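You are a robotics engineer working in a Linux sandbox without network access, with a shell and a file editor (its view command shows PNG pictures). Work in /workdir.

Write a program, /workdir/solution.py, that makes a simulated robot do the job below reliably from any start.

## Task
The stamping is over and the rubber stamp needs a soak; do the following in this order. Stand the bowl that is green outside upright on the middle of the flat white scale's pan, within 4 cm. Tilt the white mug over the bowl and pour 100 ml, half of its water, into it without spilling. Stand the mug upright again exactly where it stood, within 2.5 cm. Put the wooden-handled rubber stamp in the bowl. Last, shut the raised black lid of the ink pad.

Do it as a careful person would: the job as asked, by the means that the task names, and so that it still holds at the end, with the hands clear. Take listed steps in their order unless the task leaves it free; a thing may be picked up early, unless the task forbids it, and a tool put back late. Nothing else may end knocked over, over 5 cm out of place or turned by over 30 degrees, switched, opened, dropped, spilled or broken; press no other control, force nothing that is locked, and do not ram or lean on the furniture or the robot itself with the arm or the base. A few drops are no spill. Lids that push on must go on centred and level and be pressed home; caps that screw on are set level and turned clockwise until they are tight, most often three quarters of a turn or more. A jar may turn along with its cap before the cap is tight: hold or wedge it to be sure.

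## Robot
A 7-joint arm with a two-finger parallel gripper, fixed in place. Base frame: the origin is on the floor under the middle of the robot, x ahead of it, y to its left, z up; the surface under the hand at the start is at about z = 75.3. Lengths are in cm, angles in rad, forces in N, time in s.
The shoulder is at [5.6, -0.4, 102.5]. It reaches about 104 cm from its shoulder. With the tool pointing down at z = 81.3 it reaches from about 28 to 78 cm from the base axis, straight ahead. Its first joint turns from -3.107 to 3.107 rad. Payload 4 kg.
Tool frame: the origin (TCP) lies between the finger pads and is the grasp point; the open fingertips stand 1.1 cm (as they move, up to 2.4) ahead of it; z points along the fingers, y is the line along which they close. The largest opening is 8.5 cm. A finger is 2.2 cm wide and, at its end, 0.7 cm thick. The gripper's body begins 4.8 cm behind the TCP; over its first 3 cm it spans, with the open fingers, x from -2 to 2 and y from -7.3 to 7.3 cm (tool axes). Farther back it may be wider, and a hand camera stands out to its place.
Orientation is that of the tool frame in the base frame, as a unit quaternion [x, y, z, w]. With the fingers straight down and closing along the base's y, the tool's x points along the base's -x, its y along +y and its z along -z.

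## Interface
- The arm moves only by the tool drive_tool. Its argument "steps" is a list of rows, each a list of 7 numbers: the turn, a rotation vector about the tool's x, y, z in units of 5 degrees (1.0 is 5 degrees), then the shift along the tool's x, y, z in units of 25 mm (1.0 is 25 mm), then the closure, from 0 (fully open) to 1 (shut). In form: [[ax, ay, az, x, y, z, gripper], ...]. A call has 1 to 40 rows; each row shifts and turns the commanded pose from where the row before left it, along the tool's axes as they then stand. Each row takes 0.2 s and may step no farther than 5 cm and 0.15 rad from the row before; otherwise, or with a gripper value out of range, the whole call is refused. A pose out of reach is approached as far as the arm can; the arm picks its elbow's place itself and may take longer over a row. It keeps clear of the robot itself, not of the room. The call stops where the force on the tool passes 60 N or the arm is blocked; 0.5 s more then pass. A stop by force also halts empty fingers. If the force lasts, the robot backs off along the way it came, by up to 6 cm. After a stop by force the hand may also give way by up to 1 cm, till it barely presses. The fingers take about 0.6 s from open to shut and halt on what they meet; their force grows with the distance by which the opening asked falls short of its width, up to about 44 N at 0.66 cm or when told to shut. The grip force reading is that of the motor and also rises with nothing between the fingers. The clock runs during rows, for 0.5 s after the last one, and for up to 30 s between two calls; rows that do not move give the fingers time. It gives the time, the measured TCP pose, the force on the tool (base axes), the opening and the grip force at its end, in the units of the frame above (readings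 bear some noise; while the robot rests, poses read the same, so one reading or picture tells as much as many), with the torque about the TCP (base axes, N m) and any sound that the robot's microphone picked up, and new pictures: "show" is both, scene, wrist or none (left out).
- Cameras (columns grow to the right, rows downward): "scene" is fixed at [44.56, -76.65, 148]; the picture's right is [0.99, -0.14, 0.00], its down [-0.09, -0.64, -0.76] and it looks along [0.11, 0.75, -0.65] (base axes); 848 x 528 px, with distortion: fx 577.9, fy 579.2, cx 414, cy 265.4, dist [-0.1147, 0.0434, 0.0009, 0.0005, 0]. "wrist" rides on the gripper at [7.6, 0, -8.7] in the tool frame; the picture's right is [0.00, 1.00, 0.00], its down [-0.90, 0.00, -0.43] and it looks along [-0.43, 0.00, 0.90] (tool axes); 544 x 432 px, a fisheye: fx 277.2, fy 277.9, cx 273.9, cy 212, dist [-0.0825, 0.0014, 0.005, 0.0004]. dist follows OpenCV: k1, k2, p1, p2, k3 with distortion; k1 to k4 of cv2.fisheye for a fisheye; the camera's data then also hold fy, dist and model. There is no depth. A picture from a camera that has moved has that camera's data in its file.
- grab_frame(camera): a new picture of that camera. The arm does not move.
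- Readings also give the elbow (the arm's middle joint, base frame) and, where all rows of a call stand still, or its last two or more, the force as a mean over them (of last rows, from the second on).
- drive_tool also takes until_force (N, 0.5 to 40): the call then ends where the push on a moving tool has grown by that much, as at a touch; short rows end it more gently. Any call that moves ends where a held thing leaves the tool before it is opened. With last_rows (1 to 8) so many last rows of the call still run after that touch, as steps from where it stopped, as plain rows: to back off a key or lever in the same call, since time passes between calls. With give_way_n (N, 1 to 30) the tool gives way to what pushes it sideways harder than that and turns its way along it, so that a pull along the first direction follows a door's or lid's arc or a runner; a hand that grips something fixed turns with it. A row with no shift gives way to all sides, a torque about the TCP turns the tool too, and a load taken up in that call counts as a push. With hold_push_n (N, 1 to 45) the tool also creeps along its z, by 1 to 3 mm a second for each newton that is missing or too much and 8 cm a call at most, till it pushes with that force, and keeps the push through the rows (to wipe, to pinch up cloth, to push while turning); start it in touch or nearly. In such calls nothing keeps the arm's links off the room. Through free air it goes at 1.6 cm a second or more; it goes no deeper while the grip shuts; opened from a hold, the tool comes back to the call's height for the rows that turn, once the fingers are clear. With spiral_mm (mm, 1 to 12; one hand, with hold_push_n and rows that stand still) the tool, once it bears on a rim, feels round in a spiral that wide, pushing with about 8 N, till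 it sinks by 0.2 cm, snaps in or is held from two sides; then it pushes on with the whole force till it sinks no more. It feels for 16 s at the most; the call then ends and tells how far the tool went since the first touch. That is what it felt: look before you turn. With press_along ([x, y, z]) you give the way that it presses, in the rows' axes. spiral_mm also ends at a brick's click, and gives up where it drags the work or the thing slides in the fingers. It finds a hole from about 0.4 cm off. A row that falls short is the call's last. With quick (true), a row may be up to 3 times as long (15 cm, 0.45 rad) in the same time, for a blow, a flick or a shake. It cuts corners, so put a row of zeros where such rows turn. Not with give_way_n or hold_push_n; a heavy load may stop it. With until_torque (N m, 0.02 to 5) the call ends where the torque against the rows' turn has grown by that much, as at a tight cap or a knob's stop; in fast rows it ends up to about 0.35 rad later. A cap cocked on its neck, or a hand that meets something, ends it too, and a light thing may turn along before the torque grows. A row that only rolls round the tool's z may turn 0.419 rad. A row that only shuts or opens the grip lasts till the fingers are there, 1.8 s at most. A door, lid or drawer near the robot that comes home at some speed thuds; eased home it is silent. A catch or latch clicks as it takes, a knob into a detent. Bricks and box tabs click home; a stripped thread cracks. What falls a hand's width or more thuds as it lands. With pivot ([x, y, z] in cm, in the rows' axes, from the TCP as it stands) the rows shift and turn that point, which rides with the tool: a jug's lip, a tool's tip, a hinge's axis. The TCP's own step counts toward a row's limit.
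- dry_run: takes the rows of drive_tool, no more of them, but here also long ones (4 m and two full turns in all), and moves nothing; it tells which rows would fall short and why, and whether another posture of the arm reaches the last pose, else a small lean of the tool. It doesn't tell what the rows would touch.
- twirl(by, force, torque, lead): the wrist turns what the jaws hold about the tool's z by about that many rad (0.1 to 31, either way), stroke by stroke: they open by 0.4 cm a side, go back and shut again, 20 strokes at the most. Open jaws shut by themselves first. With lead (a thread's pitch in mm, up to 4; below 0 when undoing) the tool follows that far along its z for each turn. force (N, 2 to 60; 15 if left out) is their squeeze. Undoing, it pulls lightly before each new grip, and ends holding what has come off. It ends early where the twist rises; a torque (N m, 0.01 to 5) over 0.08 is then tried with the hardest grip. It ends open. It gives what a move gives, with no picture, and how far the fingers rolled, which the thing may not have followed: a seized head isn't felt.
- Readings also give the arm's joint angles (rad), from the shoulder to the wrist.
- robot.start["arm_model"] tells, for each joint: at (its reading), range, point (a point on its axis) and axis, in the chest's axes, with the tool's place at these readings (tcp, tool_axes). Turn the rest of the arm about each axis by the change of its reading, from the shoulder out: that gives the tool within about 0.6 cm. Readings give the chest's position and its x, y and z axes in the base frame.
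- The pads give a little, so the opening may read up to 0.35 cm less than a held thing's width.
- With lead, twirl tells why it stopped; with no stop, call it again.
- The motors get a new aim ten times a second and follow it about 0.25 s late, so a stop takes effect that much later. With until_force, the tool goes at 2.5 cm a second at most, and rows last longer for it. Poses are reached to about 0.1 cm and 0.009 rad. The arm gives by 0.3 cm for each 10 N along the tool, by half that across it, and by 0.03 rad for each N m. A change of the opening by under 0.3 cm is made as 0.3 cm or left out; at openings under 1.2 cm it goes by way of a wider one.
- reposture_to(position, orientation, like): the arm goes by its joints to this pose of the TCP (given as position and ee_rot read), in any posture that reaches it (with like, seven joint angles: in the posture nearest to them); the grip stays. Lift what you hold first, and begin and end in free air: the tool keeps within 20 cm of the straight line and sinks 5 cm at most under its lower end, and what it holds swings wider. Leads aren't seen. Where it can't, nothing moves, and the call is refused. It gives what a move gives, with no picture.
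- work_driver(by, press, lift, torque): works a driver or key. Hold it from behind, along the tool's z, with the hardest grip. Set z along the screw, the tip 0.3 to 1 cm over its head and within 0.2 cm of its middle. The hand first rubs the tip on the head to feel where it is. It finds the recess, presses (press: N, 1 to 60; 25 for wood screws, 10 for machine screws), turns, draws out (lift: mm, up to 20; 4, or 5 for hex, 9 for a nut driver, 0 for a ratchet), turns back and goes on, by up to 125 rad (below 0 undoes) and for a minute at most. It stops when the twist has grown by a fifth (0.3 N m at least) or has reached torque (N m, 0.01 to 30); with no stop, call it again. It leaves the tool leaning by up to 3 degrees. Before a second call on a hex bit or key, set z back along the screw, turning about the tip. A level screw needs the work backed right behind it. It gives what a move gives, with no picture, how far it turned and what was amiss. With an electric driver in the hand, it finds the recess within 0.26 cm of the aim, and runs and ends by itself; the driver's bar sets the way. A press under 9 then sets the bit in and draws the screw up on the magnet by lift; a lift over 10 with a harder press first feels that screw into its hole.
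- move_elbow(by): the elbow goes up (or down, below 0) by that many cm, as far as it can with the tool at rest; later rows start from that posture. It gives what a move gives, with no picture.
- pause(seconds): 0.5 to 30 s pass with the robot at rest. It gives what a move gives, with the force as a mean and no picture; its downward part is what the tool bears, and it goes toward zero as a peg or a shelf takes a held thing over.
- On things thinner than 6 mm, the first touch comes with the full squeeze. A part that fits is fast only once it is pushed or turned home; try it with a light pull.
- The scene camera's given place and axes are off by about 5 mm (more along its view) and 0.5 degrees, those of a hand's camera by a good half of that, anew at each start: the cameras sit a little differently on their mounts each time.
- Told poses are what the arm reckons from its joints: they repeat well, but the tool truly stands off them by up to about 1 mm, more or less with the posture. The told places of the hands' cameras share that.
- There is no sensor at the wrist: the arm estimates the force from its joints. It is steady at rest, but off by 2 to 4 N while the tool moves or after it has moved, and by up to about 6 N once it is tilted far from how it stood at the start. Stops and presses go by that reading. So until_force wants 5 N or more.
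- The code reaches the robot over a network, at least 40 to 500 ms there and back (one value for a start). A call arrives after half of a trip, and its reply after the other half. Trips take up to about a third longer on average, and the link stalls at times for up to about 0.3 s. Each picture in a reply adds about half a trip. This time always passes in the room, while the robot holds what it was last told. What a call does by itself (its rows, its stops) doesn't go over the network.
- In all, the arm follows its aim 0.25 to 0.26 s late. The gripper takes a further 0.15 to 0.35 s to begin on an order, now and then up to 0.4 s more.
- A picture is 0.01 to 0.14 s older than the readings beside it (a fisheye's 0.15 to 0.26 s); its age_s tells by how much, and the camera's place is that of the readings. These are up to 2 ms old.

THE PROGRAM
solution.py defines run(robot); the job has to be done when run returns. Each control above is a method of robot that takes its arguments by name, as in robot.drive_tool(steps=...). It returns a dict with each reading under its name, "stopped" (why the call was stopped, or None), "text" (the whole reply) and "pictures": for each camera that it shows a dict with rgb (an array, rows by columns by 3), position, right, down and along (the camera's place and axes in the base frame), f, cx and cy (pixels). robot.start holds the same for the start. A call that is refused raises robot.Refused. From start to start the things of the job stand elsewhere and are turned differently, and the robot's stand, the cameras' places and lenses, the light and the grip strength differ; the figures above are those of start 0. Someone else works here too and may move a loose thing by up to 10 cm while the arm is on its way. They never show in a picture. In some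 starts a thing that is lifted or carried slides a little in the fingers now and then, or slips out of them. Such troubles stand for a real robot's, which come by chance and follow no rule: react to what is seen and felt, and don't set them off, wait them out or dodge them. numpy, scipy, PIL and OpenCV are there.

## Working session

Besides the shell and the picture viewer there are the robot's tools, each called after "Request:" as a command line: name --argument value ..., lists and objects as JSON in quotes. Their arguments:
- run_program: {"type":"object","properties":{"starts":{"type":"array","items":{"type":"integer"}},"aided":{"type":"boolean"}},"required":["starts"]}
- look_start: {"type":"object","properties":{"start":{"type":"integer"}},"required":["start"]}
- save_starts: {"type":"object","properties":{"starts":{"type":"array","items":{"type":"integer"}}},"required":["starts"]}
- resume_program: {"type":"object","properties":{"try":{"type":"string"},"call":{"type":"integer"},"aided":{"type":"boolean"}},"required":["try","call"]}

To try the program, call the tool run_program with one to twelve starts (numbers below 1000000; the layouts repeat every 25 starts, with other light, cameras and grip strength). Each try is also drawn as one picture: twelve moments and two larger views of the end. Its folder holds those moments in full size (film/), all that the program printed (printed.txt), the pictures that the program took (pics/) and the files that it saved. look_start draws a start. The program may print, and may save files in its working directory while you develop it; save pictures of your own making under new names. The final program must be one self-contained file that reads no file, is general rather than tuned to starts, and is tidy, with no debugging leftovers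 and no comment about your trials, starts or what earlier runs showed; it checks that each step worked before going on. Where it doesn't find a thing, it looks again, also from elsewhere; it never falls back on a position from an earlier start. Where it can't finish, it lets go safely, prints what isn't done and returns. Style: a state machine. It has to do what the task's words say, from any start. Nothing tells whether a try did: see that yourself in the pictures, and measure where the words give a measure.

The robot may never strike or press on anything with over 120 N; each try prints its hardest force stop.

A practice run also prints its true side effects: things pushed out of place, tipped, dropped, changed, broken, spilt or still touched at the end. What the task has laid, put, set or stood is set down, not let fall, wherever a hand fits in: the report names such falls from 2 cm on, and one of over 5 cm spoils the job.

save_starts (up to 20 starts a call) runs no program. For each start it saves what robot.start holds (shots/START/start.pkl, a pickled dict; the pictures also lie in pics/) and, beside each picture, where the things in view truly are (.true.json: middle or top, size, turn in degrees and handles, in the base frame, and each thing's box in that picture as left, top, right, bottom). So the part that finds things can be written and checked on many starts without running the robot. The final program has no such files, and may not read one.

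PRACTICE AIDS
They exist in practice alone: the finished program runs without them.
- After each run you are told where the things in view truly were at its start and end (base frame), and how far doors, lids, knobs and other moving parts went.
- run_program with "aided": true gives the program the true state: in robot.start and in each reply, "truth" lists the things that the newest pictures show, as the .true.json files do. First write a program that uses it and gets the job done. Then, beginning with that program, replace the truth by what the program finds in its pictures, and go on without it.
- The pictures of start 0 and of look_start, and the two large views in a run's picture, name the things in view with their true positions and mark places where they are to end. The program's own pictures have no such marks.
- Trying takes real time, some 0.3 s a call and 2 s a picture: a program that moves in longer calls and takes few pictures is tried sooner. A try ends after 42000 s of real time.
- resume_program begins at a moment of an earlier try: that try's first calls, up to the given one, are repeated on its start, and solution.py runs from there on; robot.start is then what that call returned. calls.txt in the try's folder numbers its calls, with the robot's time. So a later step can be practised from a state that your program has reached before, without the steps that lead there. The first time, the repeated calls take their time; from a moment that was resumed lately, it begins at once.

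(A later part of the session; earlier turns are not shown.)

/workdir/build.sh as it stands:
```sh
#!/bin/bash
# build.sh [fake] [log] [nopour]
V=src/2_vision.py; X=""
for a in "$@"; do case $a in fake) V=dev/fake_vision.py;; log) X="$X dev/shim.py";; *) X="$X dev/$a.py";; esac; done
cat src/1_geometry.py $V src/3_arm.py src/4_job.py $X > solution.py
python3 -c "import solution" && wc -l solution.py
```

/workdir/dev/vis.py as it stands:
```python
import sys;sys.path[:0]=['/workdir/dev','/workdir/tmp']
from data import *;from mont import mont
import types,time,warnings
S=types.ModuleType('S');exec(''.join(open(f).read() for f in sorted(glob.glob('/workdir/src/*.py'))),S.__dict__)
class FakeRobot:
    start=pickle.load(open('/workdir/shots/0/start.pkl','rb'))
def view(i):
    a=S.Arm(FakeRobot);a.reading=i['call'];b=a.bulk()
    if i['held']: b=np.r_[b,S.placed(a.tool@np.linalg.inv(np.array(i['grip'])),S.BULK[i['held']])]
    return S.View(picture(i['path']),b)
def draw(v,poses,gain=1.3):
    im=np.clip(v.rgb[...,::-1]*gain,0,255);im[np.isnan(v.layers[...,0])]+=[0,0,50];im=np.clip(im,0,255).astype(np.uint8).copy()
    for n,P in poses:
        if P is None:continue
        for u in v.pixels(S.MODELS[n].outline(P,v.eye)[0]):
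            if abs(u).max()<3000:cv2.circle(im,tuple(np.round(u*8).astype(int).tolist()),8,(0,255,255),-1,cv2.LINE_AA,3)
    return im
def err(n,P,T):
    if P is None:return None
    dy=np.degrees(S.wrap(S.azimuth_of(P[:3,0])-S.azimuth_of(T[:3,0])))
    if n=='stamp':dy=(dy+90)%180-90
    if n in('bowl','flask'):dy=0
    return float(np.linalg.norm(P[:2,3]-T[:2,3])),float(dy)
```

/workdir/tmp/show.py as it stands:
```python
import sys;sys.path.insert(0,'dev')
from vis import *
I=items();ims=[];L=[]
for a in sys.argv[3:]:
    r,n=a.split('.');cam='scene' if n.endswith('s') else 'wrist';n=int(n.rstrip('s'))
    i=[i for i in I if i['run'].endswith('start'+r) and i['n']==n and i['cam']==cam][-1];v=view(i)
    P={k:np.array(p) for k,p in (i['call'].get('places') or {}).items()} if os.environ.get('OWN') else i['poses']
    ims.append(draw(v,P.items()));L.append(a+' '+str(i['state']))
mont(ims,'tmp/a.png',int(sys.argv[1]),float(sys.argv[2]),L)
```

Request:
run_program --starts '[302,314]' --aided true

```text
start 302: the program ran to its end; ended at 210 s after 126 calls; force stops 0; side effects: none; picture: runs/010_start302/film.png
truly, at the start (base frame, cm): weighing bowl middle [72.0, 5.0, 77.5], turned 180.0 degrees; table scale pan top [78.0, -24.7, 76.8], turned 0.0 degrees; mug middle [56.2, 2.0, 79.7], turned -180.0 degrees; rubber stamp middle [64.8, -33.9, 78.9], turned 133.0 degrees; ink pad lid middle [45.4, -27.9, 79.6], turned to 100.0 degrees (shut 0.0, open 180.0); marker pen middle [37.8, 8.0, 75.9], turned 105.0 degrees; marker cap middle [32.8, 6.6, 75.9], turned 105.0 degrees; sponge middle [33.0, -2.0, 76.6]
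truly, at the end (base frame, cm): weighing bowl middle [78.9, -24.7, 79.3], turned 158.0 degrees; table scale pan top [78.0, -24.7, 76.8], turned 0.0 degrees; mug middle [56.6, 1.9, 79.7], turned 176.0 degrees; rubber stamp middle [78.8, -24.7, 81.8], turned 133.0 degrees; ink pad lid middle [45.7, -33.1, 77.2], turned to -0.0 degrees (shut 0.0, open 180.0); lid middle [61.0, -16.0, 78.6], turned -172.0 degrees; batch card middle [45.5, -13.5, 75.1], turned -2.0 degrees; fitted cord lock slider middle [78.7, -2.1, 75.3], slid to -0.0 (shut 0.0, open 0.3); finished cord lock middle [79.5, -2.5, 75.3], turned -115.0 degrees; fitted cord lock slider middle [80.7, -7.6, 75.3], slid to -0.0 (shut 0.0, open 0.3); finished cord lock middle [81.5, -7.5, 75.3], turned -80.0 degrees; table scale middle [78.0, -26.5, 75.9], turned 0.0 degrees; sponge middle [33.0, -2.0, 76.6]; marker pen middle [37.8, 8.0, 75.9], turned 105.0 degrees; ink pad middle [45.8, -33.2, 75.8], turned 4.0 degrees; fitted cord lock slider middle [84.7, -3.2, 75.3], slid to -0.0 (shut 0.0, open 0.3)
truly, parts that move: ink pad lid turns from 0 (shut) to 180 (open) degrees: 100 at the start, -0 to 100 on the way, -0 at the end; table scale tare button slides from 0 (shut) to 2 (open) mm: -0 at the start, -0 to -0 on the way, -0 at the end; fitted cord lock slider slides from 0 (shut) to 3 (open) mm: -0 at the start, -0 to -0 on the way, -0 at the end
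Done; the scale showed 100 ml.

start 314: the program ran to its end; ended at 238 s after 126 calls; force stops 0; side effects: none; picture: runs/010_start314/film.png
truly, at the start (base frame, cm): weighing bowl middle [90.0, 8.0, 77.5], turned 90.0 degrees; table scale pan top [60.3, 2.0, 76.8], turned -90.0 degrees; mug middle [87.0, 23.8, 79.7], turned 90.0 degrees; rubber stamp middle [42.8, -0.8, 78.9], turned 73.0 degrees; ink pad lid middle [57.1, 34.6, 79.6], turned to 100.0 degrees (shut 0.0, open 180.0); table scale tare button middle [49.9, -3.5, 76.9], slid to -0.0 (shut 0.0, open 0.2); table scale middle [58.5, 2.0, 75.9], turned -90.0 degrees; lid middle [69.0, 19.0, 78.6], turned 98.0 degrees; ink pad middle [51.9, 34.2, 75.8], turned -86.0 degrees; sample box middle [69.0, 19.0, 76.9], turned 98.0 degrees; lid middle [71.5, -13.0, 78.1], turned 95.0 degrees
truly, at the end (base frame, cm): weighing bowl middle [61.1, 2.3, 79.3], turned 100.0 degrees; mug middle [86.9, 24.4, 79.7], turned 98.0 degrees; rubber stamp middle [61.0, 2.4, 81.8], turned 62.0 degrees; ink pad lid middle [52.0, 34.3, 77.2], turned to -0.0 degrees (shut 0.0, open 180.0); lid middle [69.0, 19.0, 78.6], turned 98.0 degrees; sample box middle [69.0, 19.0, 76.9], turned 98.0 degrees; table scale middle [58.5, 2.0, 75.9], turned -90.0 degrees; fitted cord lock slider middle [77.4, -0.7, 75.3], slid to -0.0 (shut 0.0, open 0.3); finished cord lock middle [77.5, -1.5, 75.3], turned -170.0 degrees; table scale tare button middle [49.9, -3.5, 76.9], slid to -0.0 (shut 0.0, open 0.2); fitted cord lock slider middle [82.9, 1.3, 75.3], slid to -0.0 (shut 0.0, open 0.3); finished cord lock middle [82.5, 0.5, 75.3], turned 155.0 degrees; lid middle [71.5, -13.0, 78.1], turned 95.0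 degrees; finished cord lock middle [76.5, -7.0, 75.3], turned 50.0 degrees; finished cord lock middle [81.0, -5.0, 75.3], turned 110.0 degrees; batch card middle [71.5, 34.5, 75.1], turned -92.0 degrees
truly, parts that move: ink pad lid turns from 0 (shut) to 180 (open) degrees: 100 at the start, -0 to 100 on the way, -0 at the end; table scale tare button slides from 0 (shut) to 2 (open) mm: -0 at the start, -0 to -0 on the way, -0 at the end; fitted cord lock slider slides from 0 (shut) to 3 (open) mm: -0 at the start, -0 to -0 on the way, -0 at the end
Done; the scale showed 100 ml.
```

```bash
cd /workdir && cut -c1-130 runs/010_start314/log.txt | grep -v "^  cpu" ; grep -E "display|EXC" runs/010_start302/log.txt; OWN=1 python3 tmp/show.py 2 0.8 $(for r in 302 314; do grep -m1 display runs/010_start$r/log.txt | sed "s/.*@\([0-9]*\).*/$r.\1/"; done)
```

```text
STATE survey call 0 t 0.0 q [-0.53, 0.52, -1.27, 1.56, 0.5, 1.43, 2.36]
    find@0 scale 2 best 0.76 global [59.7, 2.0, 76.8, -90.0, 0.0]
    find@0 bowl 2 best 0.73 global [89.1, 7.65, 75.0, 0.0, 0.0]
    find@0 mug 2 best 0.63 global [87.2, 22.15, 75.0, 89.8, 0.0]
    find@0 stamp 2 best 0.74 global [42.45, -0.8, 75.0, 76.2, 0.0]
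    find@0 pad 2 best 0.50 global [51.8, 34.75, 75.0, -85.4, 0.0]
    find@0 flask 2 best 0.34 global None
    find@4 scale 2 best 0.74 global [60.7, 2.35, 76.8, -90.0, 0.0]
    find@4 bowl 2 best 0.74 global [90.3, 8.0, 75.0, 0.0, 0.0]
    find@4 mug 2 best 0.69 global [87.25, 22.15, 75.0, 91.2, 0.0]
    find@4 stamp 2 best 0.68 global [43.2, -0.55, 75.0, -108.8, 0.0]
    find@4 pad 2 best 0.45 global [51.8, 34.75, 75.0, -85.6, 0.0]
    find@4 flask 2 best 0.23 global None
STATE check_bowl call 4 t 18.6 q [0.11, 0.08, -0.12, 1.66, 0.01, 0.81, -0.0]
    find@8 scale 1 best 0.80 old 0.80 d 0.2 [60.75, 2.15, 76.8, -90.0, 0.0]
    find@8 flask 2 best 0.06 global None
    find@12 bowl 1 best 0.81 old 0.81 d 0.0 [90.35, 8.0, 75.0, 0.0, 0.0]
    find@12 flask 2 best 0.03 global None
STATE pick_bowl call 12 t 37.1 q [0.1, 0.81, 0.02, 1.26, -0.05, 0.37, 0.04]
    find@16 bowl 1 best 0.76 old 0.76 d 0.2 [90.3, 7.85, 75.0, 0.0, 0.0]
    find@20 bowl 1 best 0.70 old 0.68 d 0.1 [90.2, 7.9, 75.0, 0.0, 0.0]
    find@20 flask 2 best 0.03 global None
STATE place_bowl call 21 t 50.8 q [0.01, 1.11, 0.04, 0.99, -0.26, 0.46, -0.24]
    find@25 scale 1 best 0.42 old 0.42 d 0.3 [60.65, 1.85, 76.8, -90.0, 0.0]
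STATE check_bowl call 29 t 70.1 q [-0.75, 0.64, -0.62, 1.96, -0.21, 0.16, 0.35]
    find@33 scale 1 best 0.78 old 0.78 d 0.1 [60.65, 2.1, 76.8, -90.0, 0.0]
    find@33 flask 2 best 0.03 global None
    find@37 bowl 1 best 0.65 old 0.65 d 0.7 [61.4, 2.35, 76.8, 0.0, 0.0]
    find@37 flask 2 best 0.06 global None
STATE check_mug call 37 t 75.8 q [-0.09, 0.28, -0.15, 2.02, 0.14, 0.32, -0.14]
    find@41 mug 1 best 0.69 old 0.69 d 0.2 [87.45, 22.05, 75.0, 91.8, 0.0]
    find@41 flask 2 best 0.06 global None
STATE pick_mug call 41 t 80.5 q [0.2, 0.81, -0.11, 1.28, 0.22, 0.35, -0.16]
    find@45 mug 1 best 0.61 old 0.61 d 0.3 [87.25, 22.3, 75.0, 90.4, 0.0]
    find@49 mug 1 best 0.56 old 0.56 d 0.1 [87.35, 22.2, 75.0, 91.8, 0.0]
    find@49 flask 2 best 0.03 global None
STATE weigh call 50 t 95.1 q [-0.11, 1.18, -0.69, 0.96, 0.26, 0.53, 0.63]
    find@56 scale 1 best 0.50 old 0.50 d 0.6 [60.4, 2.62, 76.8, -89.4, 0.0]
    display@56 223
    find@58 scale 1 best 0.50 old 0.49 d 0.6 [60.4, 2.62, 76.8, -89.4, 0.0]
    display@58 223
    find@58 bowl 1 best 0.69 old 0.69 d 0.4 [61.35, 2.7, 76.8, 0.0, 0.0]
STATE pour call 58 t 111.8 q [-1.36, 0.91, -1.23, 1.82, 0.18, 0.72, 1.24]
STATE weigh call 62 t 126.2 q [-0.7, 0.56, -0.82, 2.12, -0.05, -0.01, 0.65]
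    find@69 scale 1 best 0.49 old 0.49 d 0.5 [60.4, 2.5, 76.8, -90.0, 0.0]
    display@69 223
    find@71 scale 1 best 0.49 old 0.49 d 0.5 [60.4, 2.5, 76.8, -90.0, 0.0]
    display@71 223
    find@71 bowl 1 best 0.71 old 0.71 d 0.3 [61.35, 2.65, 76.8, 0.0, 0.0]
STATE return_mug call 71 t 138.6 q [-1.36, 0.92, -1.24, 1.82, 0.21, 0.73, 1.21]
STATE check_mug call 78 t 161.7 q [-0.11, 1.11, -0.7, 0.92, 0.24, 0.64, 0.61]
    find@82 mug 1 best 0.70 old 0.69 d 0.6 [87.75, 22.65, 75.0, 100.8, 0.0]
    find@82 flask 2 best 0.06 global None
STATE check_stamp call 82 t 164.3 q [0.21, 0.81, -0.11, 1.28, 0.2, 0.35, -0.15]
    find@86 stamp 1 best 0.65 old 0.65 d 0.3 [43.0, -0.75, 75.0, 71.8, 0.0]
    find@86 flask 2 best 0.06 global None
STATE pick_stamp call 86 t 170.6 q [-0.12, 0.23, -0.12, 2.13, 0.06, 0.6, -0.06]
    find@90 stamp 1 best 0.67 old 0.67 d 0.2 [42.9, -0.6, 75.0, 71.6, 0.0]
    find@94 stamp 1 best 0.58 old 0.57 d 0.0 [42.9, -0.65, 75.0, 73.6, 0.0]
    find@94 flask 2 best 0.06 global None
STATE place_stamp call 95 t 184.1 q [-0.3, 0.48, -0.25, 2.22, 0.05, 0.32, 0.59]
    find@100 bowl 1 best 0.59 old 0.58 d 0.1 [61.25, 2.35, 76.8, 0.0, 0.0]
STATE check_stamp call 104 t 202.8 q [-0.12, 0.61, -0.21, 1.52, 0.09, 0.85, 0.25]
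    find@108 stamp 1 best 0.56 old 0.54 d 0.2 [61.2, 2.5, 77.9, -120.2, 0.0]
    find@108 flask 2 best 0.06 global None
STATE check_lid call 108 t 204.9 q [-0.02, 0.34, -0.07, 2.04, 0.06, 0.23, -0.06]
    find@112 pad 1 best 0.64 old 0.64 d 0.5 [52.1, 34.3, 75.0, -86.2, 0.0]
    find@112 scale 2 best 0.44 old 0.44 d 0.6 [60.55, 2.65, 76.8, -90.0, 0.0]
    find@112 bowl 2 best 0.41 old 0.41 d 0.0 [61.4, 2.4, 76.8, 0.0, 0.0]
    find@112 stamp 2 best 0.32 old 0.28 d 1.1 [60.75, 3.45, 77.9, -117.6, 0.0]
    find@112 flask 2 best 0.23 global None
STATE shut_lid call 112 t 210.3 q [1.38, 0.48, 0.69, 2.24, -0.02, -0.13, -0.44]
    find@116 pad 1 best 0.21 old 0.21 d 1.0 [53.05, 34.45, 75.0, -94.0, 0.0]
STATE check_lid call 119 t 230.5 q [0.76, 0.7, 0.19, 1.33, -0.13, 1.1, -0.3]
    find@122 pad 1 best 0.02 old 0.02 d -1.0 None
STATE review call 122 t 233.1 q [0.68, 0.46, 0.05, 1.9, -0.07, 0.34, 0.06]
    find@126 pad 2 best 0.03 old 0.03 d -1.0 None
    find@126 flask 2 best 0.05 global None
    display@56 223
    display@58 223
    display@69 223
    display@71 223
```

View /workdir/tmp/a.png

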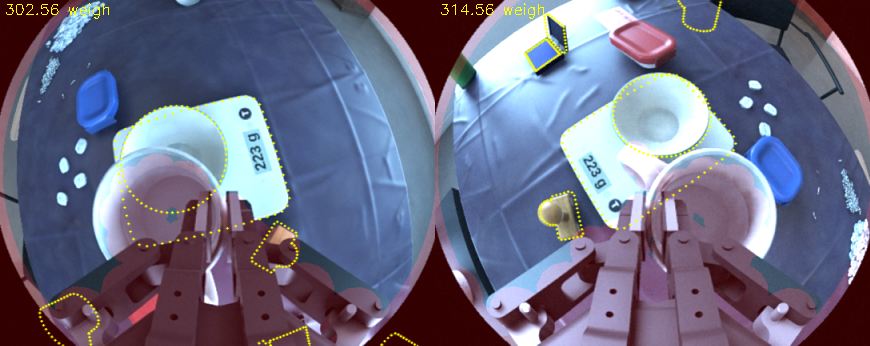

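```bash
cd /workdir && ./build.sh log
```

```text
1192 solution.py
```

Request:
run_program --starts '[304,309,310,311,315,316,317,319,321,323]' --aided true

```text
start 304: the program ran to its end; ended at 316 s after 155 calls; force stops 0; side effects: none; picture: runs/011_start304/film.png
truly, at the start (base frame, cm): weighing bowl middle [77.0, 5.0, 77.5], turned 180.0 degrees; table scale pan top [83.0, -24.7, 76.8], turned 0.0 degrees; mug middle [61.2, 2.0, 79.7], turned 180.0 degrees; rubber stamp middle [75.7, -42.7, 78.9], turned -22.0 degrees; ink pad lid middle [50.4, -27.9, 79.6], turned to 100.0 degrees (shut 0.0, open 180.0); sponge middle [38.0, -2.0, 76.6]; marker pen middle [42.8, 8.0, 75.9], turned 105.0 degrees; marker cap middle [37.8, 6.6, 75.9], turned 105.0 degrees; batch card middle [50.5, -13.5, 75.1], turned -2.0 degrees; lid middle [66.0, -16.0, 78.6], turned -172.0 degrees; sample box middle [66.0, -16.0, 76.9], turned -172.0 degrees
truly, at the end (base frame, cm): weighing bowl middle [84.0, -25.0, 79.3], turned 145.0 degrees; table scale pan top [83.0, -24.7, 76.8], turned 0.0 degrees; mug middle [61.5, 2.0, 79.7], turned 177.0 degrees; rubber stamp middle [83.9, -25.1, 81.8], turned 1.0 degrees; ink pad lid middle [50.7, -33.1, 77.2], turned to -0.0 degrees (shut 0.0, open 180.0); lid middle [66.0, -16.0, 78.6], turned -172.0 degrees; sample box middle [66.0, -16.0, 76.9], turned -172.0 degrees; batch card middle [50.5, -13.5, 75.1], turned -2.0 degrees; fitted cord lock slider middle [83.7, -2.2, 75.3], slid to -0.0 (shut 0.0, open 0.3); fitted cord lock slider middle [85.7, -7.7, 75.3], slid to -0.0 (shut 0.0, open 0.3); finished cord lock middle [84.5, -2.5, 75.3], turned -115.0 degrees; finished cord lock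 middle [86.5, -7.5, 75.3], turned -80.0 degrees; table scale middle [83.0, -26.5, 75.9], turned 0.0 degrees; sponge middle [38.0, -2.0, 76.6]; ink pad middle [50.7, -33.2, 75.8], turned 4.0 degrees; marker pen middle [42.8, 8.0, 75.9], turned 105.0 degrees
truly, parts that move: ink pad lid turns from 0 (shut) to 180 (open) degrees: 100 at the start, -0 to 100 on the way, -0 at the end; table scale tare button slides from 0 (shut) to 2 (open) mm: -0 at the start, -0 to -0 on the way, -0 at the end; fitted cord lock slider slides from 0 (shut) to 3 (open) mm: -0 at the start, -0 to -0 on the way, -0 at the end
pick_bowl: the bowl has been moved
Done; the scale showed 103 ml.

start 309: the program ran to its end; ended at 261 s after 142 calls; force stops 0; side effects: none; picture: runs/011_start309/film.png
truly, at the start (base frame, cm): weighing bowl middle [82.0, 5.0, 77.5], turned 180.0 degrees; table scale pan top [88.0, -24.7, 76.8], turned 0.0 degrees; mug middle [66.2, 2.0, 79.7], turned 180.0 degrees; rubber stamp middle [71.8, -39.3, 78.9], turned 72.0 degrees; ink pad lid middle [55.4, -27.9, 79.6], turned to 100.0 degrees (shut 0.0, open 180.0); marker cap middle [42.8, 6.5, 75.9], turned 105.0 degrees; marker pen middle [47.8, 8.0, 75.9], turned 105.0 degrees; sponge middle [43.0, -2.0, 76.6]
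truly, at the end (base frame, cm): weighing bowl middle [88.6, -25.4, 79.3], turned -174.0 degrees; table scale pan top [88.0, -24.7, 76.8], turned 0.0 degrees; mug middle [66.9, 1.7, 79.7], turned 177.0 degrees; rubber stamp middle [88.6, -25.3, 81.8], turned 105.0 degrees; ink pad lid middle [55.7, -33.1, 77.2], turned to -0.0 degrees (shut 0.0, open 180.0); lid middle [71.0, -16.0, 78.6], turned -172.0 degrees; sample box middle [71.0, -16.0, 76.9], turned -172.0 degrees; batch card middle [55.5, -13.5, 75.1], turned -2.0 degrees; fitted cord lock slider middle [88.7, -2.2, 75.3], slid to -0.0 (shut 0.0, open 0.3); fitted cord lock slider middle [90.7, -7.7, 75.3], slid to -0.0 (shut 0.0, open 0.3); finished cord lock middle [89.5, -2.5, 75.3], turned -115.0 degrees; finished cord lock middle [91.5, -7.5, 75.3], turned -80.0 degrees; table scale middle [88.0, -26.5, 75.9], turned 0.0 degrees; sponge middle [43.0, -2.0, 76.6]; ink pad middle [55.8, -33.2, 75.8], turned 4.0 degrees; marker pen middle [47.8, 8.0, 75.9], turned 105.0 degrees
truly, parts that move: ink pad lid turns from 0 (shut) to 180 (open) degrees: 100 at the start, -0 to 100 on the way, -0 at the end; table scale tare button slides from 0 (shut) to 2 (open) mm: -0 at the start, -0 to -0 on the way, -0 at the end; fitted cord lock slider slides from 0 (shut) to 3 (open) mm: -0 at the start, -0 to -0 on the way, -0 at the end
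Done; the scale showed 98 ml.

start 310: the program ran to its end; ended at 284 s after 164 calls; force stops 0; side effects: none; picture: runs/011_start310/film.png
truly, at the start (base frame, cm): weighing bowl middle [72.0, 5.0, 77.5], turned 180.0 degrees; table scale pan top [78.0, -24.7, 76.8], turned 0.0 degrees; mug middle [56.2, 2.0, 79.7], turned 180.0 degrees; rubber stamp middle [70.9, -53.9, 78.9], turned -155.0 degrees; ink pad lid middle [45.4, -27.9, 79.6], turned to 100.0 degrees (shut 0.0, open 180.0); sponge middle [33.0, -2.0, 76.6]; marker pen middle [37.8, 8.0, 75.9], turned 105.0 degrees; marker cap middle [32.8, 6.6, 75.9], turned 105.0 degrees; batch card middle [45.5, -13.5, 75.1], turned -2.0 degrees
truly, at the end (base frame, cm): weighing bowl middle [78.6, -25.0, 79.3], turned 141.0 degrees; table scale pan top [78.0, -24.7, 76.8], turned 0.0 degrees; mug middle [56.2, 1.9, 79.7], turned -177.0 degrees; rubber stamp middle [78.6, -24.8, 81.8], turned -162.0 degrees; ink pad lid middle [45.7, -33.1, 77.2], turned to -0.0 degrees (shut 0.0, open 180.0); lid middle [61.0, -16.0, 78.6], turned -172.0 degrees; sample box middle [61.0, -16.0, 76.9], turned -172.0 degrees; batch card middle [45.5, -13.5, 75.1], turned -2.0 degrees; fitted cord lock slider middle [78.7, -2.2, 75.3], slid to -0.0 (shut 0.0, open 0.3); finished cord lock middle [79.5, -2.5, 75.3], turned -115.0 degrees; fitted cord lock slider middle [80.7, -7.7, 75.3], slid to -0.0 (shut 0.0, open 0.3); finished cord lock middle [81.5, -7.5, 75.3], turned -80.0 degrees; table scale middle [78.0, -26.5, 75.9], turned 0.0 degrees; sponge middle [33.0, -2.0, 76.6]; marker pen middle [37.8, 8.0, 75.9], turned 105.0 degrees; ink pad middle [45.7, -33.2, 75.8], turned 4.0 degrees
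truly, parts that move: ink pad lid turns from 0 (shut) to 180 (open) degrees: 100 at the start, -0 to 100 on the way, -0 at the end; table scale tare button slides from 0 (shut) to 2 (open) mm: -0 at the start, -0 to -0 on the way, -0 at the end; fitted cord lock slider slides from 0 (shut) to 3 (open) mm: -0 at the start, -0 to -0 on the way, -0 at the end
Done; the scale showed 97 ml.

start 311: the program ran to its end; ended at 313 s after 181 calls; force stops 0; side effects: spilled 20 ml or g; something was spilt; picture: runs/011_start311/film.png
truly, at the start (base frame, cm): weighing bowl middle [72.0, 5.0, 77.5], turned 180.0 degrees; table scale pan top [78.0, -24.7, 76.8], turned 0.0 degrees; mug middle [56.2, 2.0, 79.7], turned -180.0 degrees; rubber stamp middle [64.4, -48.5, 78.9], turned 143.0 degrees; ink pad lid middle [45.4, -27.9, 79.6], turned to 100.0 degrees (shut 0.0, open 180.0); lid middle [61.0, -16.0, 78.6], turned -172.0 degrees; batch card middle [45.5, -13.5, 75.1], turned -2.0 degrees; sponge middle [33.0, -2.0, 76.6]; sample box middle [61.0, -16.0, 76.9], turned -172.0 degrees; marker pen middle [37.8, 8.0, 75.9], turned 105.0 degrees; marker cap middle [32.8, 6.6, 75.9], turned 105.0 degrees; ink pad middle [45.8, -33.1, 75.8], turned 4.0 degrees
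truly, at the end (base frame, cm): weighing bowl middle [78.5, -24.7, 79.3], turned 144.0 degrees; table scale pan top [78.0, -24.7, 76.8], turned 0.0 degrees; mug middle [56.6, 1.5, 79.7], turned -177.0 degrees; rubber stamp middle [77.6, -26.6, 80.5], turned 154.0 degrees; ink pad lid middle [45.8, -33.1, 77.2], turned to -0.0 degrees (shut 0.0, open 180.0); lid middle [61.0, -16.0, 78.6], turned -172.0 degrees; sample box middle [61.0, -16.0, 76.9], turned -172.0 degrees; batch card middle [45.5, -13.5, 75.1], turned -2.0 degrees; finished cord lock middle [79.5, -2.5, 75.3], turned -115.0 degrees; finished cord lock middle [81.5, -7.5, 75.3], turned -80.0 degrees; table scale middle [78.0, -26.5, 75.9], turned 0.0 degrees; sponge middle [33.0, -2.0, 76.6]; ink pad middle [45.8, -33.2, 75.8], turned 4.0 degrees; marker pen middle [37.8, 8.0, 75.9], turned 105.0 degrees; finished cord lock middle [85.0, -4.0, 75.3], turned -160.0 degrees; finished cord lock middle [87.0, -8.5, 75.3], turned 140.0 degrees
truly, parts that move: ink pad lid turns from 0 (shut) to 180 (open) degrees: 100 at the start, -0 to 100 on the way, -0 at the end; table scale tare button slides from 0 (shut) to 2 (open) mm: -0 at the start, -0 to -0 on the way, -0 at the end; fitted cord lock slider slides from 0 (shut) to 3 (open) mm: -0 at the start, -0 to -0 on the way, -0 at the end
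weigh: the mug has slipped out of the fingers
Done; the scale showed 94 ml.

start 315: the program ran to its end; ended at 305 s after 141 calls; force stops 0; side effects: none; picture: runs/011_start315/film.png
truly, at the start (base frame, cm): weighing bowl middle [77.0, 5.0, 77.5], turned 180.0 degrees; table scale pan top [83.0, -24.7, 76.8], turned 0.0 degrees; mug middle [61.2, 2.0, 79.7], turned 180.0 degrees; rubber stamp middle [77.0, -44.2, 78.9], turned -15.0 degrees; ink pad lid middle [50.4, -27.9, 79.6], turned to 100.0 degrees (shut 0.0, open 180.0); marker pen middle [42.8, 8.0, 75.9], turned 105.0 degrees; marker cap middle [37.8, 6.6, 75.9], turned 105.0 degrees; sponge middle [38.0, -2.0, 76.6]
truly, at the end (base frame, cm): weighing bowl middle [83.6, -24.8, 79.3], turned 127.0 degrees; table scale pan top [83.0, -24.7, 76.8], turned 0.0 degrees; mug middle [62.1, 1.7, 79.7], turned 172.0 degrees; rubber stamp middle [83.5, -24.8, 81.8], turned -14.0 degrees; ink pad lid middle [50.8, -33.1, 77.2], turned to -0.0 degrees (shut 0.0, open 180.0); lid middle [66.0, -16.0, 78.6], turned -172.0 degrees; sample box middle [66.0, -16.0, 76.9], turned -172.0 degrees; batch card middle [50.5, -13.5, 75.1], turned -2.0 degrees; fitted cord lock slider middle [83.7, -2.2, 75.3], slid to -0.0 (shut 0.0, open 0.3); fitted cord lock slider middle [85.7, -7.7, 75.3], slid to -0.0 (shut 0.0, open 0.3); finished cord lock middle [84.5, -2.5, 75.3], turned -115.0 degrees; finished cord lock middle [86.5, -7.5, 75.3], turned -80.0 degrees; table scale middle [83.0, -26.5, 75.9], turned 0.0 degrees; sponge middle [38.0, -2.0, 76.6]; ink pad middle [50.8, -33.2, 75.8], turned 4.0 degrees; marker pen middle [42.8, 8.0, 75.9], turned 105.0 degrees
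truly, parts that move: ink pad lid turns from 0 (shut) to 180 (open) degrees: 100 at the start, -0 to 100 on the way, -0 at the end; table scale tare button slides from 0 (shut) to 2 (open) mm: -0 at the start, -0 to -0 on the way, -0 at the end; fitted cord lock slider slides from 0 (shut) to 3 (open) mm: -0 at the start, -0 to -0 on the way, -0 at the end
Done; the scale showed 99 ml.

start 316: the program ran to its end; ended at 305 s after 155 calls; force stops 0; side effects: spilled 6 ml or g; something was spilt; picture: runs/011_start316/film.png
truly, at the start (base frame, cm): weighing bowl middle [77.0, 5.0, 77.5], turned 180.0 degrees; table scale pan top [83.0, -24.7, 76.8], turned 0.0 degrees; mug middle [61.2, 2.0, 79.7], turned 180.0 degrees; rubber stamp middle [67.8, -50.6, 78.9], turned -133.0 degrees; ink pad lid middle [50.4, -27.9, 79.6], turned to 100.0 degrees (shut 0.0, open 180.0); flask cup middle [33.0, -57.0, 94.2], turned 180.0 degrees; vacuum flask middle [33.0, -57.0, 85.4], turned 180.0 degrees; ink pad middle [50.7, -33.2, 75.8], turned 4.0 degrees; batch card middle [50.5, -13.5, 75.1], turned -2.0 degrees; sponge middle [38.0, -2.0, 76.6]
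truly, at the end (base frame, cm): weighing bowl middle [83.7, -24.6, 79.3], turned 141.0 degrees; table scale pan top [83.0, -24.7, 76.8], turned 0.0 degrees; mug middle [61.3, 1.5, 79.7], turned 178.0 degrees; rubber stamp middle [83.7, -24.5, 81.8], turned -108.0 degrees; ink pad lid middle [50.7, -33.1, 77.2], turned to -0.0 degrees (shut 0.0, open 180.0); lid middle [66.0, -16.0, 78.6], turned -172.0 degrees; sample box middle [66.0, -16.0, 76.9], turned -172.0 degrees; batch card middle [50.5, -13.5, 75.1], turned -2.0 degrees; fitted cord lock slider middle [83.7, -2.2, 75.3], slid to -0.0 (shut 0.0, open 0.3); finished cord lock middle [84.5, -2.5, 75.3], turned -115.0 degrees; fitted cord lock slider middle [85.7, -7.7, 75.3], slid to -0.0 (shut 0.0, open 0.3); finished cord lock middle [86.5, -7.5, 75.3], turned -80.0 degrees; table scale middle [83.0, -26.5, 75.9], turned 0.0 degrees; sponge middle [38.0, -2.0, 76.6]; ink pad middle [50.7, -33.1, 75.8], turned 4.0 degrees; marker pen middle [42.8, 8.0, 75.9], turned 105.0 degrees
truly, parts that move: ink pad lid turns from 0 (shut) to 180 (open) degrees: 100 at the start, -0 to 100 on the way, -0 at the end; table scale tare button slides from 0 (shut) to 2 (open) mm: -0 at the start, -0 to -0 on the way, -0 at the end; fitted cord lock slider slides from 0 (shut) to 3 (open) mm: -0 at the start, -0 to -0 on the way, -0 at the end
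pick_bowl: the bowl has been moved
Done; the scale showed 98 ml.

start 317: the program ran to its end; ended at 307 s after 173 calls; force stops 0; side effects: spilled 18 ml or g; something was spilt; picture: runs/011_start317/film.png
truly, at the start (base frame, cm): weighing bowl middle [77.0, 5.0, 77.5], turned 180.0 degrees; table scale pan top [83.0, -24.7, 76.8], turned 0.0 degrees; mug middle [61.2, 2.0, 79.7], turned 180.0 degrees; rubber stamp middle [58.6, -56.1, 78.9], turned 7.0 degrees; ink pad lid middle [50.4, -27.9, 79.6], turned to 100.0 degrees (shut 0.0, open 180.0); flask cup middle [33.0, -57.0, 94.2], turned 180.0 degrees; vacuum flask middle [33.0, -57.0, 85.4], turned 180.0 degrees; ink pad middle [50.7, -33.2, 75.8], turned 4.0 degrees; batch card middle [50.5, -13.5, 75.1], turned -2.0 degrees
truly, at the end (base frame, cm): weighing bowl middle [83.7, -24.7, 79.3], turned 148.0 degrees; table scale pan top [83.0, -24.7, 76.8], turned 0.0 degrees; mug middle [62.5, 2.1, 79.7], turned -168.0 degrees; rubber stamp middle [83.7, -24.7, 81.8], turned -14.0 degrees; ink pad lid middle [50.7, -33.1, 77.2], turned to -0.0 degrees (shut 0.0, open 180.0); lid middle [66.0, -16.0, 78.6], turned -172.0 degrees; sample box middle [66.0, -16.0, 76.9], turned -172.0 degrees; fitted cord lock slider middle [83.7, -2.2, 75.3], slid to -0.0 (shut 0.0, open 0.3); fitted cord lock slider middle [85.7, -7.7, 75.3], slid to -0.0 (shut 0.0, open 0.3); finished cord lock middle [84.5, -2.5, 75.3], turned -115.0 degrees; finished cord lock middle [86.5, -7.5, 75.3], turned -80.0 degrees; batch card middle [50.5, -13.5, 75.1], turned -2.0 degrees; table scale middle [83.0, -26.5, 75.9], turned 0.0 degrees; fitted cord lock slider middle [89.7, -3.3, 75.3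], slid to -0.0 (shut 0.0, open 0.3); finished cord lock middle [90.0, -4.0, 75.3], turned -160.0 degrees; finished cord lock middle [92.0, -8.5, 75.3], turned 140.0 degrees
truly, parts that move: ink pad lid turns from 0 (shut) to 180 (open) degrees: 100 at the start, -0 to 100 on the way, -0 at the end; table scale tare button slides from 0 (shut) to 2 (open) mm: -0 at the start, -0 to -0 on the way, -0 at the end; fitted cord lock slider slides from 0 (shut) to 3 (open) mm: -0 at the start, -0 to -0 on the way, -0 at the end
pick_bowl: the bowl has been moved
weigh: the mug has slipped out of the fingers
Done; the scale showed 96 ml.

start 319: the program ran to its end; ended at 247 s after 141 calls; force stops 0; side effects: none; picture: runs/011_start319/film.png
truly, at the start (base frame, cm): weighing bowl middle [82.0, 5.0, 77.5], turned 180.0 degrees; table scale pan top [88.0, -24.7, 76.8], turned 0.0 degrees; mug middle [66.0, -3.7, 79.7], turned -7.0 degrees; rubber stamp middle [72.8, -36.1, 78.9], turned 9.0 degrees; ink pad lid middle [55.4, -27.9, 79.6], turned to 100.0 degrees (shut 0.0, open 180.0); flask cup middle [38.0, -57.0, 94.2], turned 180.0 degrees; ink pad middle [55.7, -33.2, 75.8], turned 4.0 degrees; vacuum flask middle [38.0, -57.0, 85.4], turned 180.0 degrees; batch card middle [55.5, -13.5, 75.1], turned -2.0 degrees; lid middle [71.0, -16.0, 78.6], turned -172.0 degrees; sponge middle [43.0, -2.0, 76.6]; sample box middle [71.0, -16.0, 76.9], turned -172.0 degrees
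truly, at the end (base frame, cm): weighing bowl middle [88.4, -25.2, 79.3], turned -157.0 degrees; table scale pan top [88.0, -24.7, 76.8], turned 0.0 degrees; mug middle [66.1, -4.2, 79.7], turned -5.0 degrees; rubber stamp middle [88.4, -25.2, 81.8], turned -16.0 degrees; ink pad lid middle [55.7, -33.1, 77.2], turned to -0.0 degrees (shut 0.0, open 180.0); lid middle [71.0, -16.0, 78.6], turned -172.0 degrees; sample box middle [71.0, -16.0, 76.9], turned -172.0 degrees; batch card middle [55.5, -13.5, 75.1], turned -2.0 degrees; ink pad middle [55.7, -33.2, 75.8], turned 4.0 degrees; sponge middle [43.0, -2.0, 76.6]; fitted cord lock slider middle [88.7, -2.2, 75.3], slid to -0.0 (shut 0.0, open 0.3); table scale middle [88.0, -26.5, 75.9], turned 0.0 degrees; fitted cord lock slider middle [90.7, -7.7, 75.3], slid to -0.0 (shut 0.0, open 0.3); finished cord lock middle [89.5, -2.5, 75.3], turned -115.0 degrees; finished cord lock middle [91.5, -7.5, 75.3], turned -80.0 degrees; marker pen middle [47.8, 8.0, 75.9], turned 105.0 degrees
truly, parts that move: ink pad lid turns from 0 (shut) to 180 (open) degrees: 100 at the start, -0 to 100 on the way, -0 at the end; table scale tare button slides from 0 (shut) to 2 (open) mm: -0 at the start, -0 to -0 on the way, -0 at the end; fitted cord lock slider slides from 0 (shut) to 3 (open) mm: -0 at the start, -0 to -0 on the way, -0 at the end
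Done; the scale showed 98 ml.

start 321: the program ran to its end; ended at 272 s after 142 calls; force stops 0; side effects: none; picture: runs/011_start321/film.png
truly, at the start (base frame, cm): weighing bowl middle [90.0, 8.0, 77.5], turned 90.0 degrees; table scale pan top [60.3, 2.0, 76.8], turned -90.0 degrees; mug middle [87.0, 23.8, 79.7], turned 90.0 degrees; rubber stamp middle [37.8, 1.1, 78.9], turned 23.0 degrees; ink pad lid middle [57.1, 34.6, 79.6], turned to 100.0 degrees (shut 0.0, open 180.0); table scale tare button middle [49.9, -3.5, 76.9], slid to -0.0 (shut 0.0, open 0.2); table scale middle [58.5, 2.0, 75.9], turned -90.0 degrees; lid middle [71.5, -13.0, 78.1], turned 95.0 degrees; spring tub middle [71.5, -13.0, 76.6], turned 95.0 degrees; lid middle [69.0, 19.0, 78.6], turned 98.0 degrees; finished cord lock middle [76.5, -7.0, 75.3], turned 50.0 degrees
truly, at the end (base frame, cm): weighing bowl middle [61.0, 2.0, 79.3], turned 96.0 degrees; table scale pan top [60.3, 2.0, 76.8], turned -90.0 degrees; mug middle [87.6, 25.0, 79.7], turned 103.0 degrees; rubber stamp middle [61.0, 1.8, 81.8], turned 17.0 degrees; ink pad lid middle [51.9, 34.3, 77.2], turned to -0.0 degrees (shut 0.0, open 180.0); lid middle [69.0, 19.0, 78.6], turned 98.0 degrees; sample box middle [69.0, 19.0, 76.9], turned 98.0 degrees; table scale middle [58.5, 2.0, 75.9], turned -90.0 degrees; fitted cord lock slider middle [77.4, -0.7, 75.3], slid to -0.0 (shut 0.0, open 0.3); finished cord lock middle [77.5, -1.5, 75.3], turned -170.0 degrees; table scale tare button middle [49.9, -3.5, 76.9], slid to -0.0 (shut 0.0, open 0.2); fitted cord lock slider middle [82.9, 1.3, 75.3], slid to -0.0 (shut 0.0, open 0.3); finished cord lock middle [82.5, 0.5,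 75.3], turned 155.0 degrees; lid middle [71.5, -13.0, 78.1], turned 95.0 degrees; finished cord lock middle [76.5, -7.0, 75.3], turned 50.0 degrees; finished cord lock middle [81.0, -5.0, 75.3], turned 110.0 degrees
truly, parts that move: ink pad lid turns from 0 (shut) to 180 (open) degrees: 100 at the start, -0 to 100 on the way, -0 at the end; table scale tare button slides from 0 (shut) to 2 (open) mm: -0 at the start, -0 to -0 on the way, -0 at the end; fitted cord lock slider slides from 0 (shut) to 3 (open) mm: -0 at the start, -0 to -0 on the way, -0 at the end
Done; the scale showed 101 ml.

start 323: the program ran to its end; ended at 336 s after 175 calls; force stops 0; side effects: none; picture: runs/011_start323/film.png
truly, at the start (base frame, cm): weighing bowl middle [77.0, 5.0, 77.5], turned 180.0 degrees; table scale pan top [83.0, -24.7, 76.8], turned 0.0 degrees; mug middle [61.2, 2.0, 79.7], turned 180.0 degrees; rubber stamp middle [73.9, -47.9, 78.9], turned -51.0 degrees; ink pad lid middle [50.4, -27.9, 79.6], turned to 100.0 degrees (shut 0.0, open 180.0); sponge middle [38.0, -2.0, 76.6]; marker pen middle [42.8, 8.0, 75.9], turned 105.0 degrees; marker cap middle [37.8, 6.6, 75.9], turned 105.0 degrees; batch card middle [50.5, -13.5, 75.1], turned -2.0 degrees; lid middle [66.0, -16.0, 78.6], turned -172.0 degrees; sample box middle [66.0, -16.0, 76.9], turned -172.0 degrees
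truly, at the end (base frame, cm): weighing bowl middle [83.6, -24.9, 79.3], turned 145.0 degrees; table scale pan top [83.0, -24.7, 76.8], turned 0.0 degrees; mug middle [62.3, 1.8, 79.7], turned 173.0 degrees; rubber stamp middle [83.5, -24.9, 81.8], turned -46.0 degrees; ink pad lid middle [50.8, -33.1, 77.2], turned to -0.0 degrees (shut 0.0, open 180.0); lid middle [66.0, -16.0, 78.6], turned -172.0 degrees; sample box middle [66.0, -16.0, 76.9], turned -172.0 degrees; batch card middle [50.5, -13.5, 75.1], turned -2.0 degrees; fitted cord lock slider middle [83.7, -2.2, 75.3], slid to -0.0 (shut 0.0, open 0.3); finished cord lock middle [84.5, -2.5, 75.3], turned -115.0 degrees; fitted cord lock slider middle [85.7, -7.7, 75.3], slid to -0.0 (shut 0.0, open 0.3); finished cord lock middle [86.5, -7.5, 75.3], turned -80.0 degrees; table scale middle [83.0, -26.5, 75.9], turned 0.0 degrees; sponge middle [38.0, -2.0, 76.6]; marker pen middle [42.8, 8.0, 75.9], turned 105.0 degrees; ink pad middle [50.8, -33.2, 75.8], turned 4.0 degrees
truly, parts that move: ink pad lid turns from 0 (shut) to 180 (open) degrees: 100 at the start, -0 to 100 on the way, -0 at the end; table scale tare button slides from 0 (shut) to 2 (open) mm: -0 at the start, -0 to -0 on the way, -0 at the end; fitted cord lock slider slides from 0 (shut) to 3 (open) mm: -0 at the start, -0 to -0 on the way, -0 at the end
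pick_bowl: the bowl has been moved
Done; the scale showed 100 ml.
```

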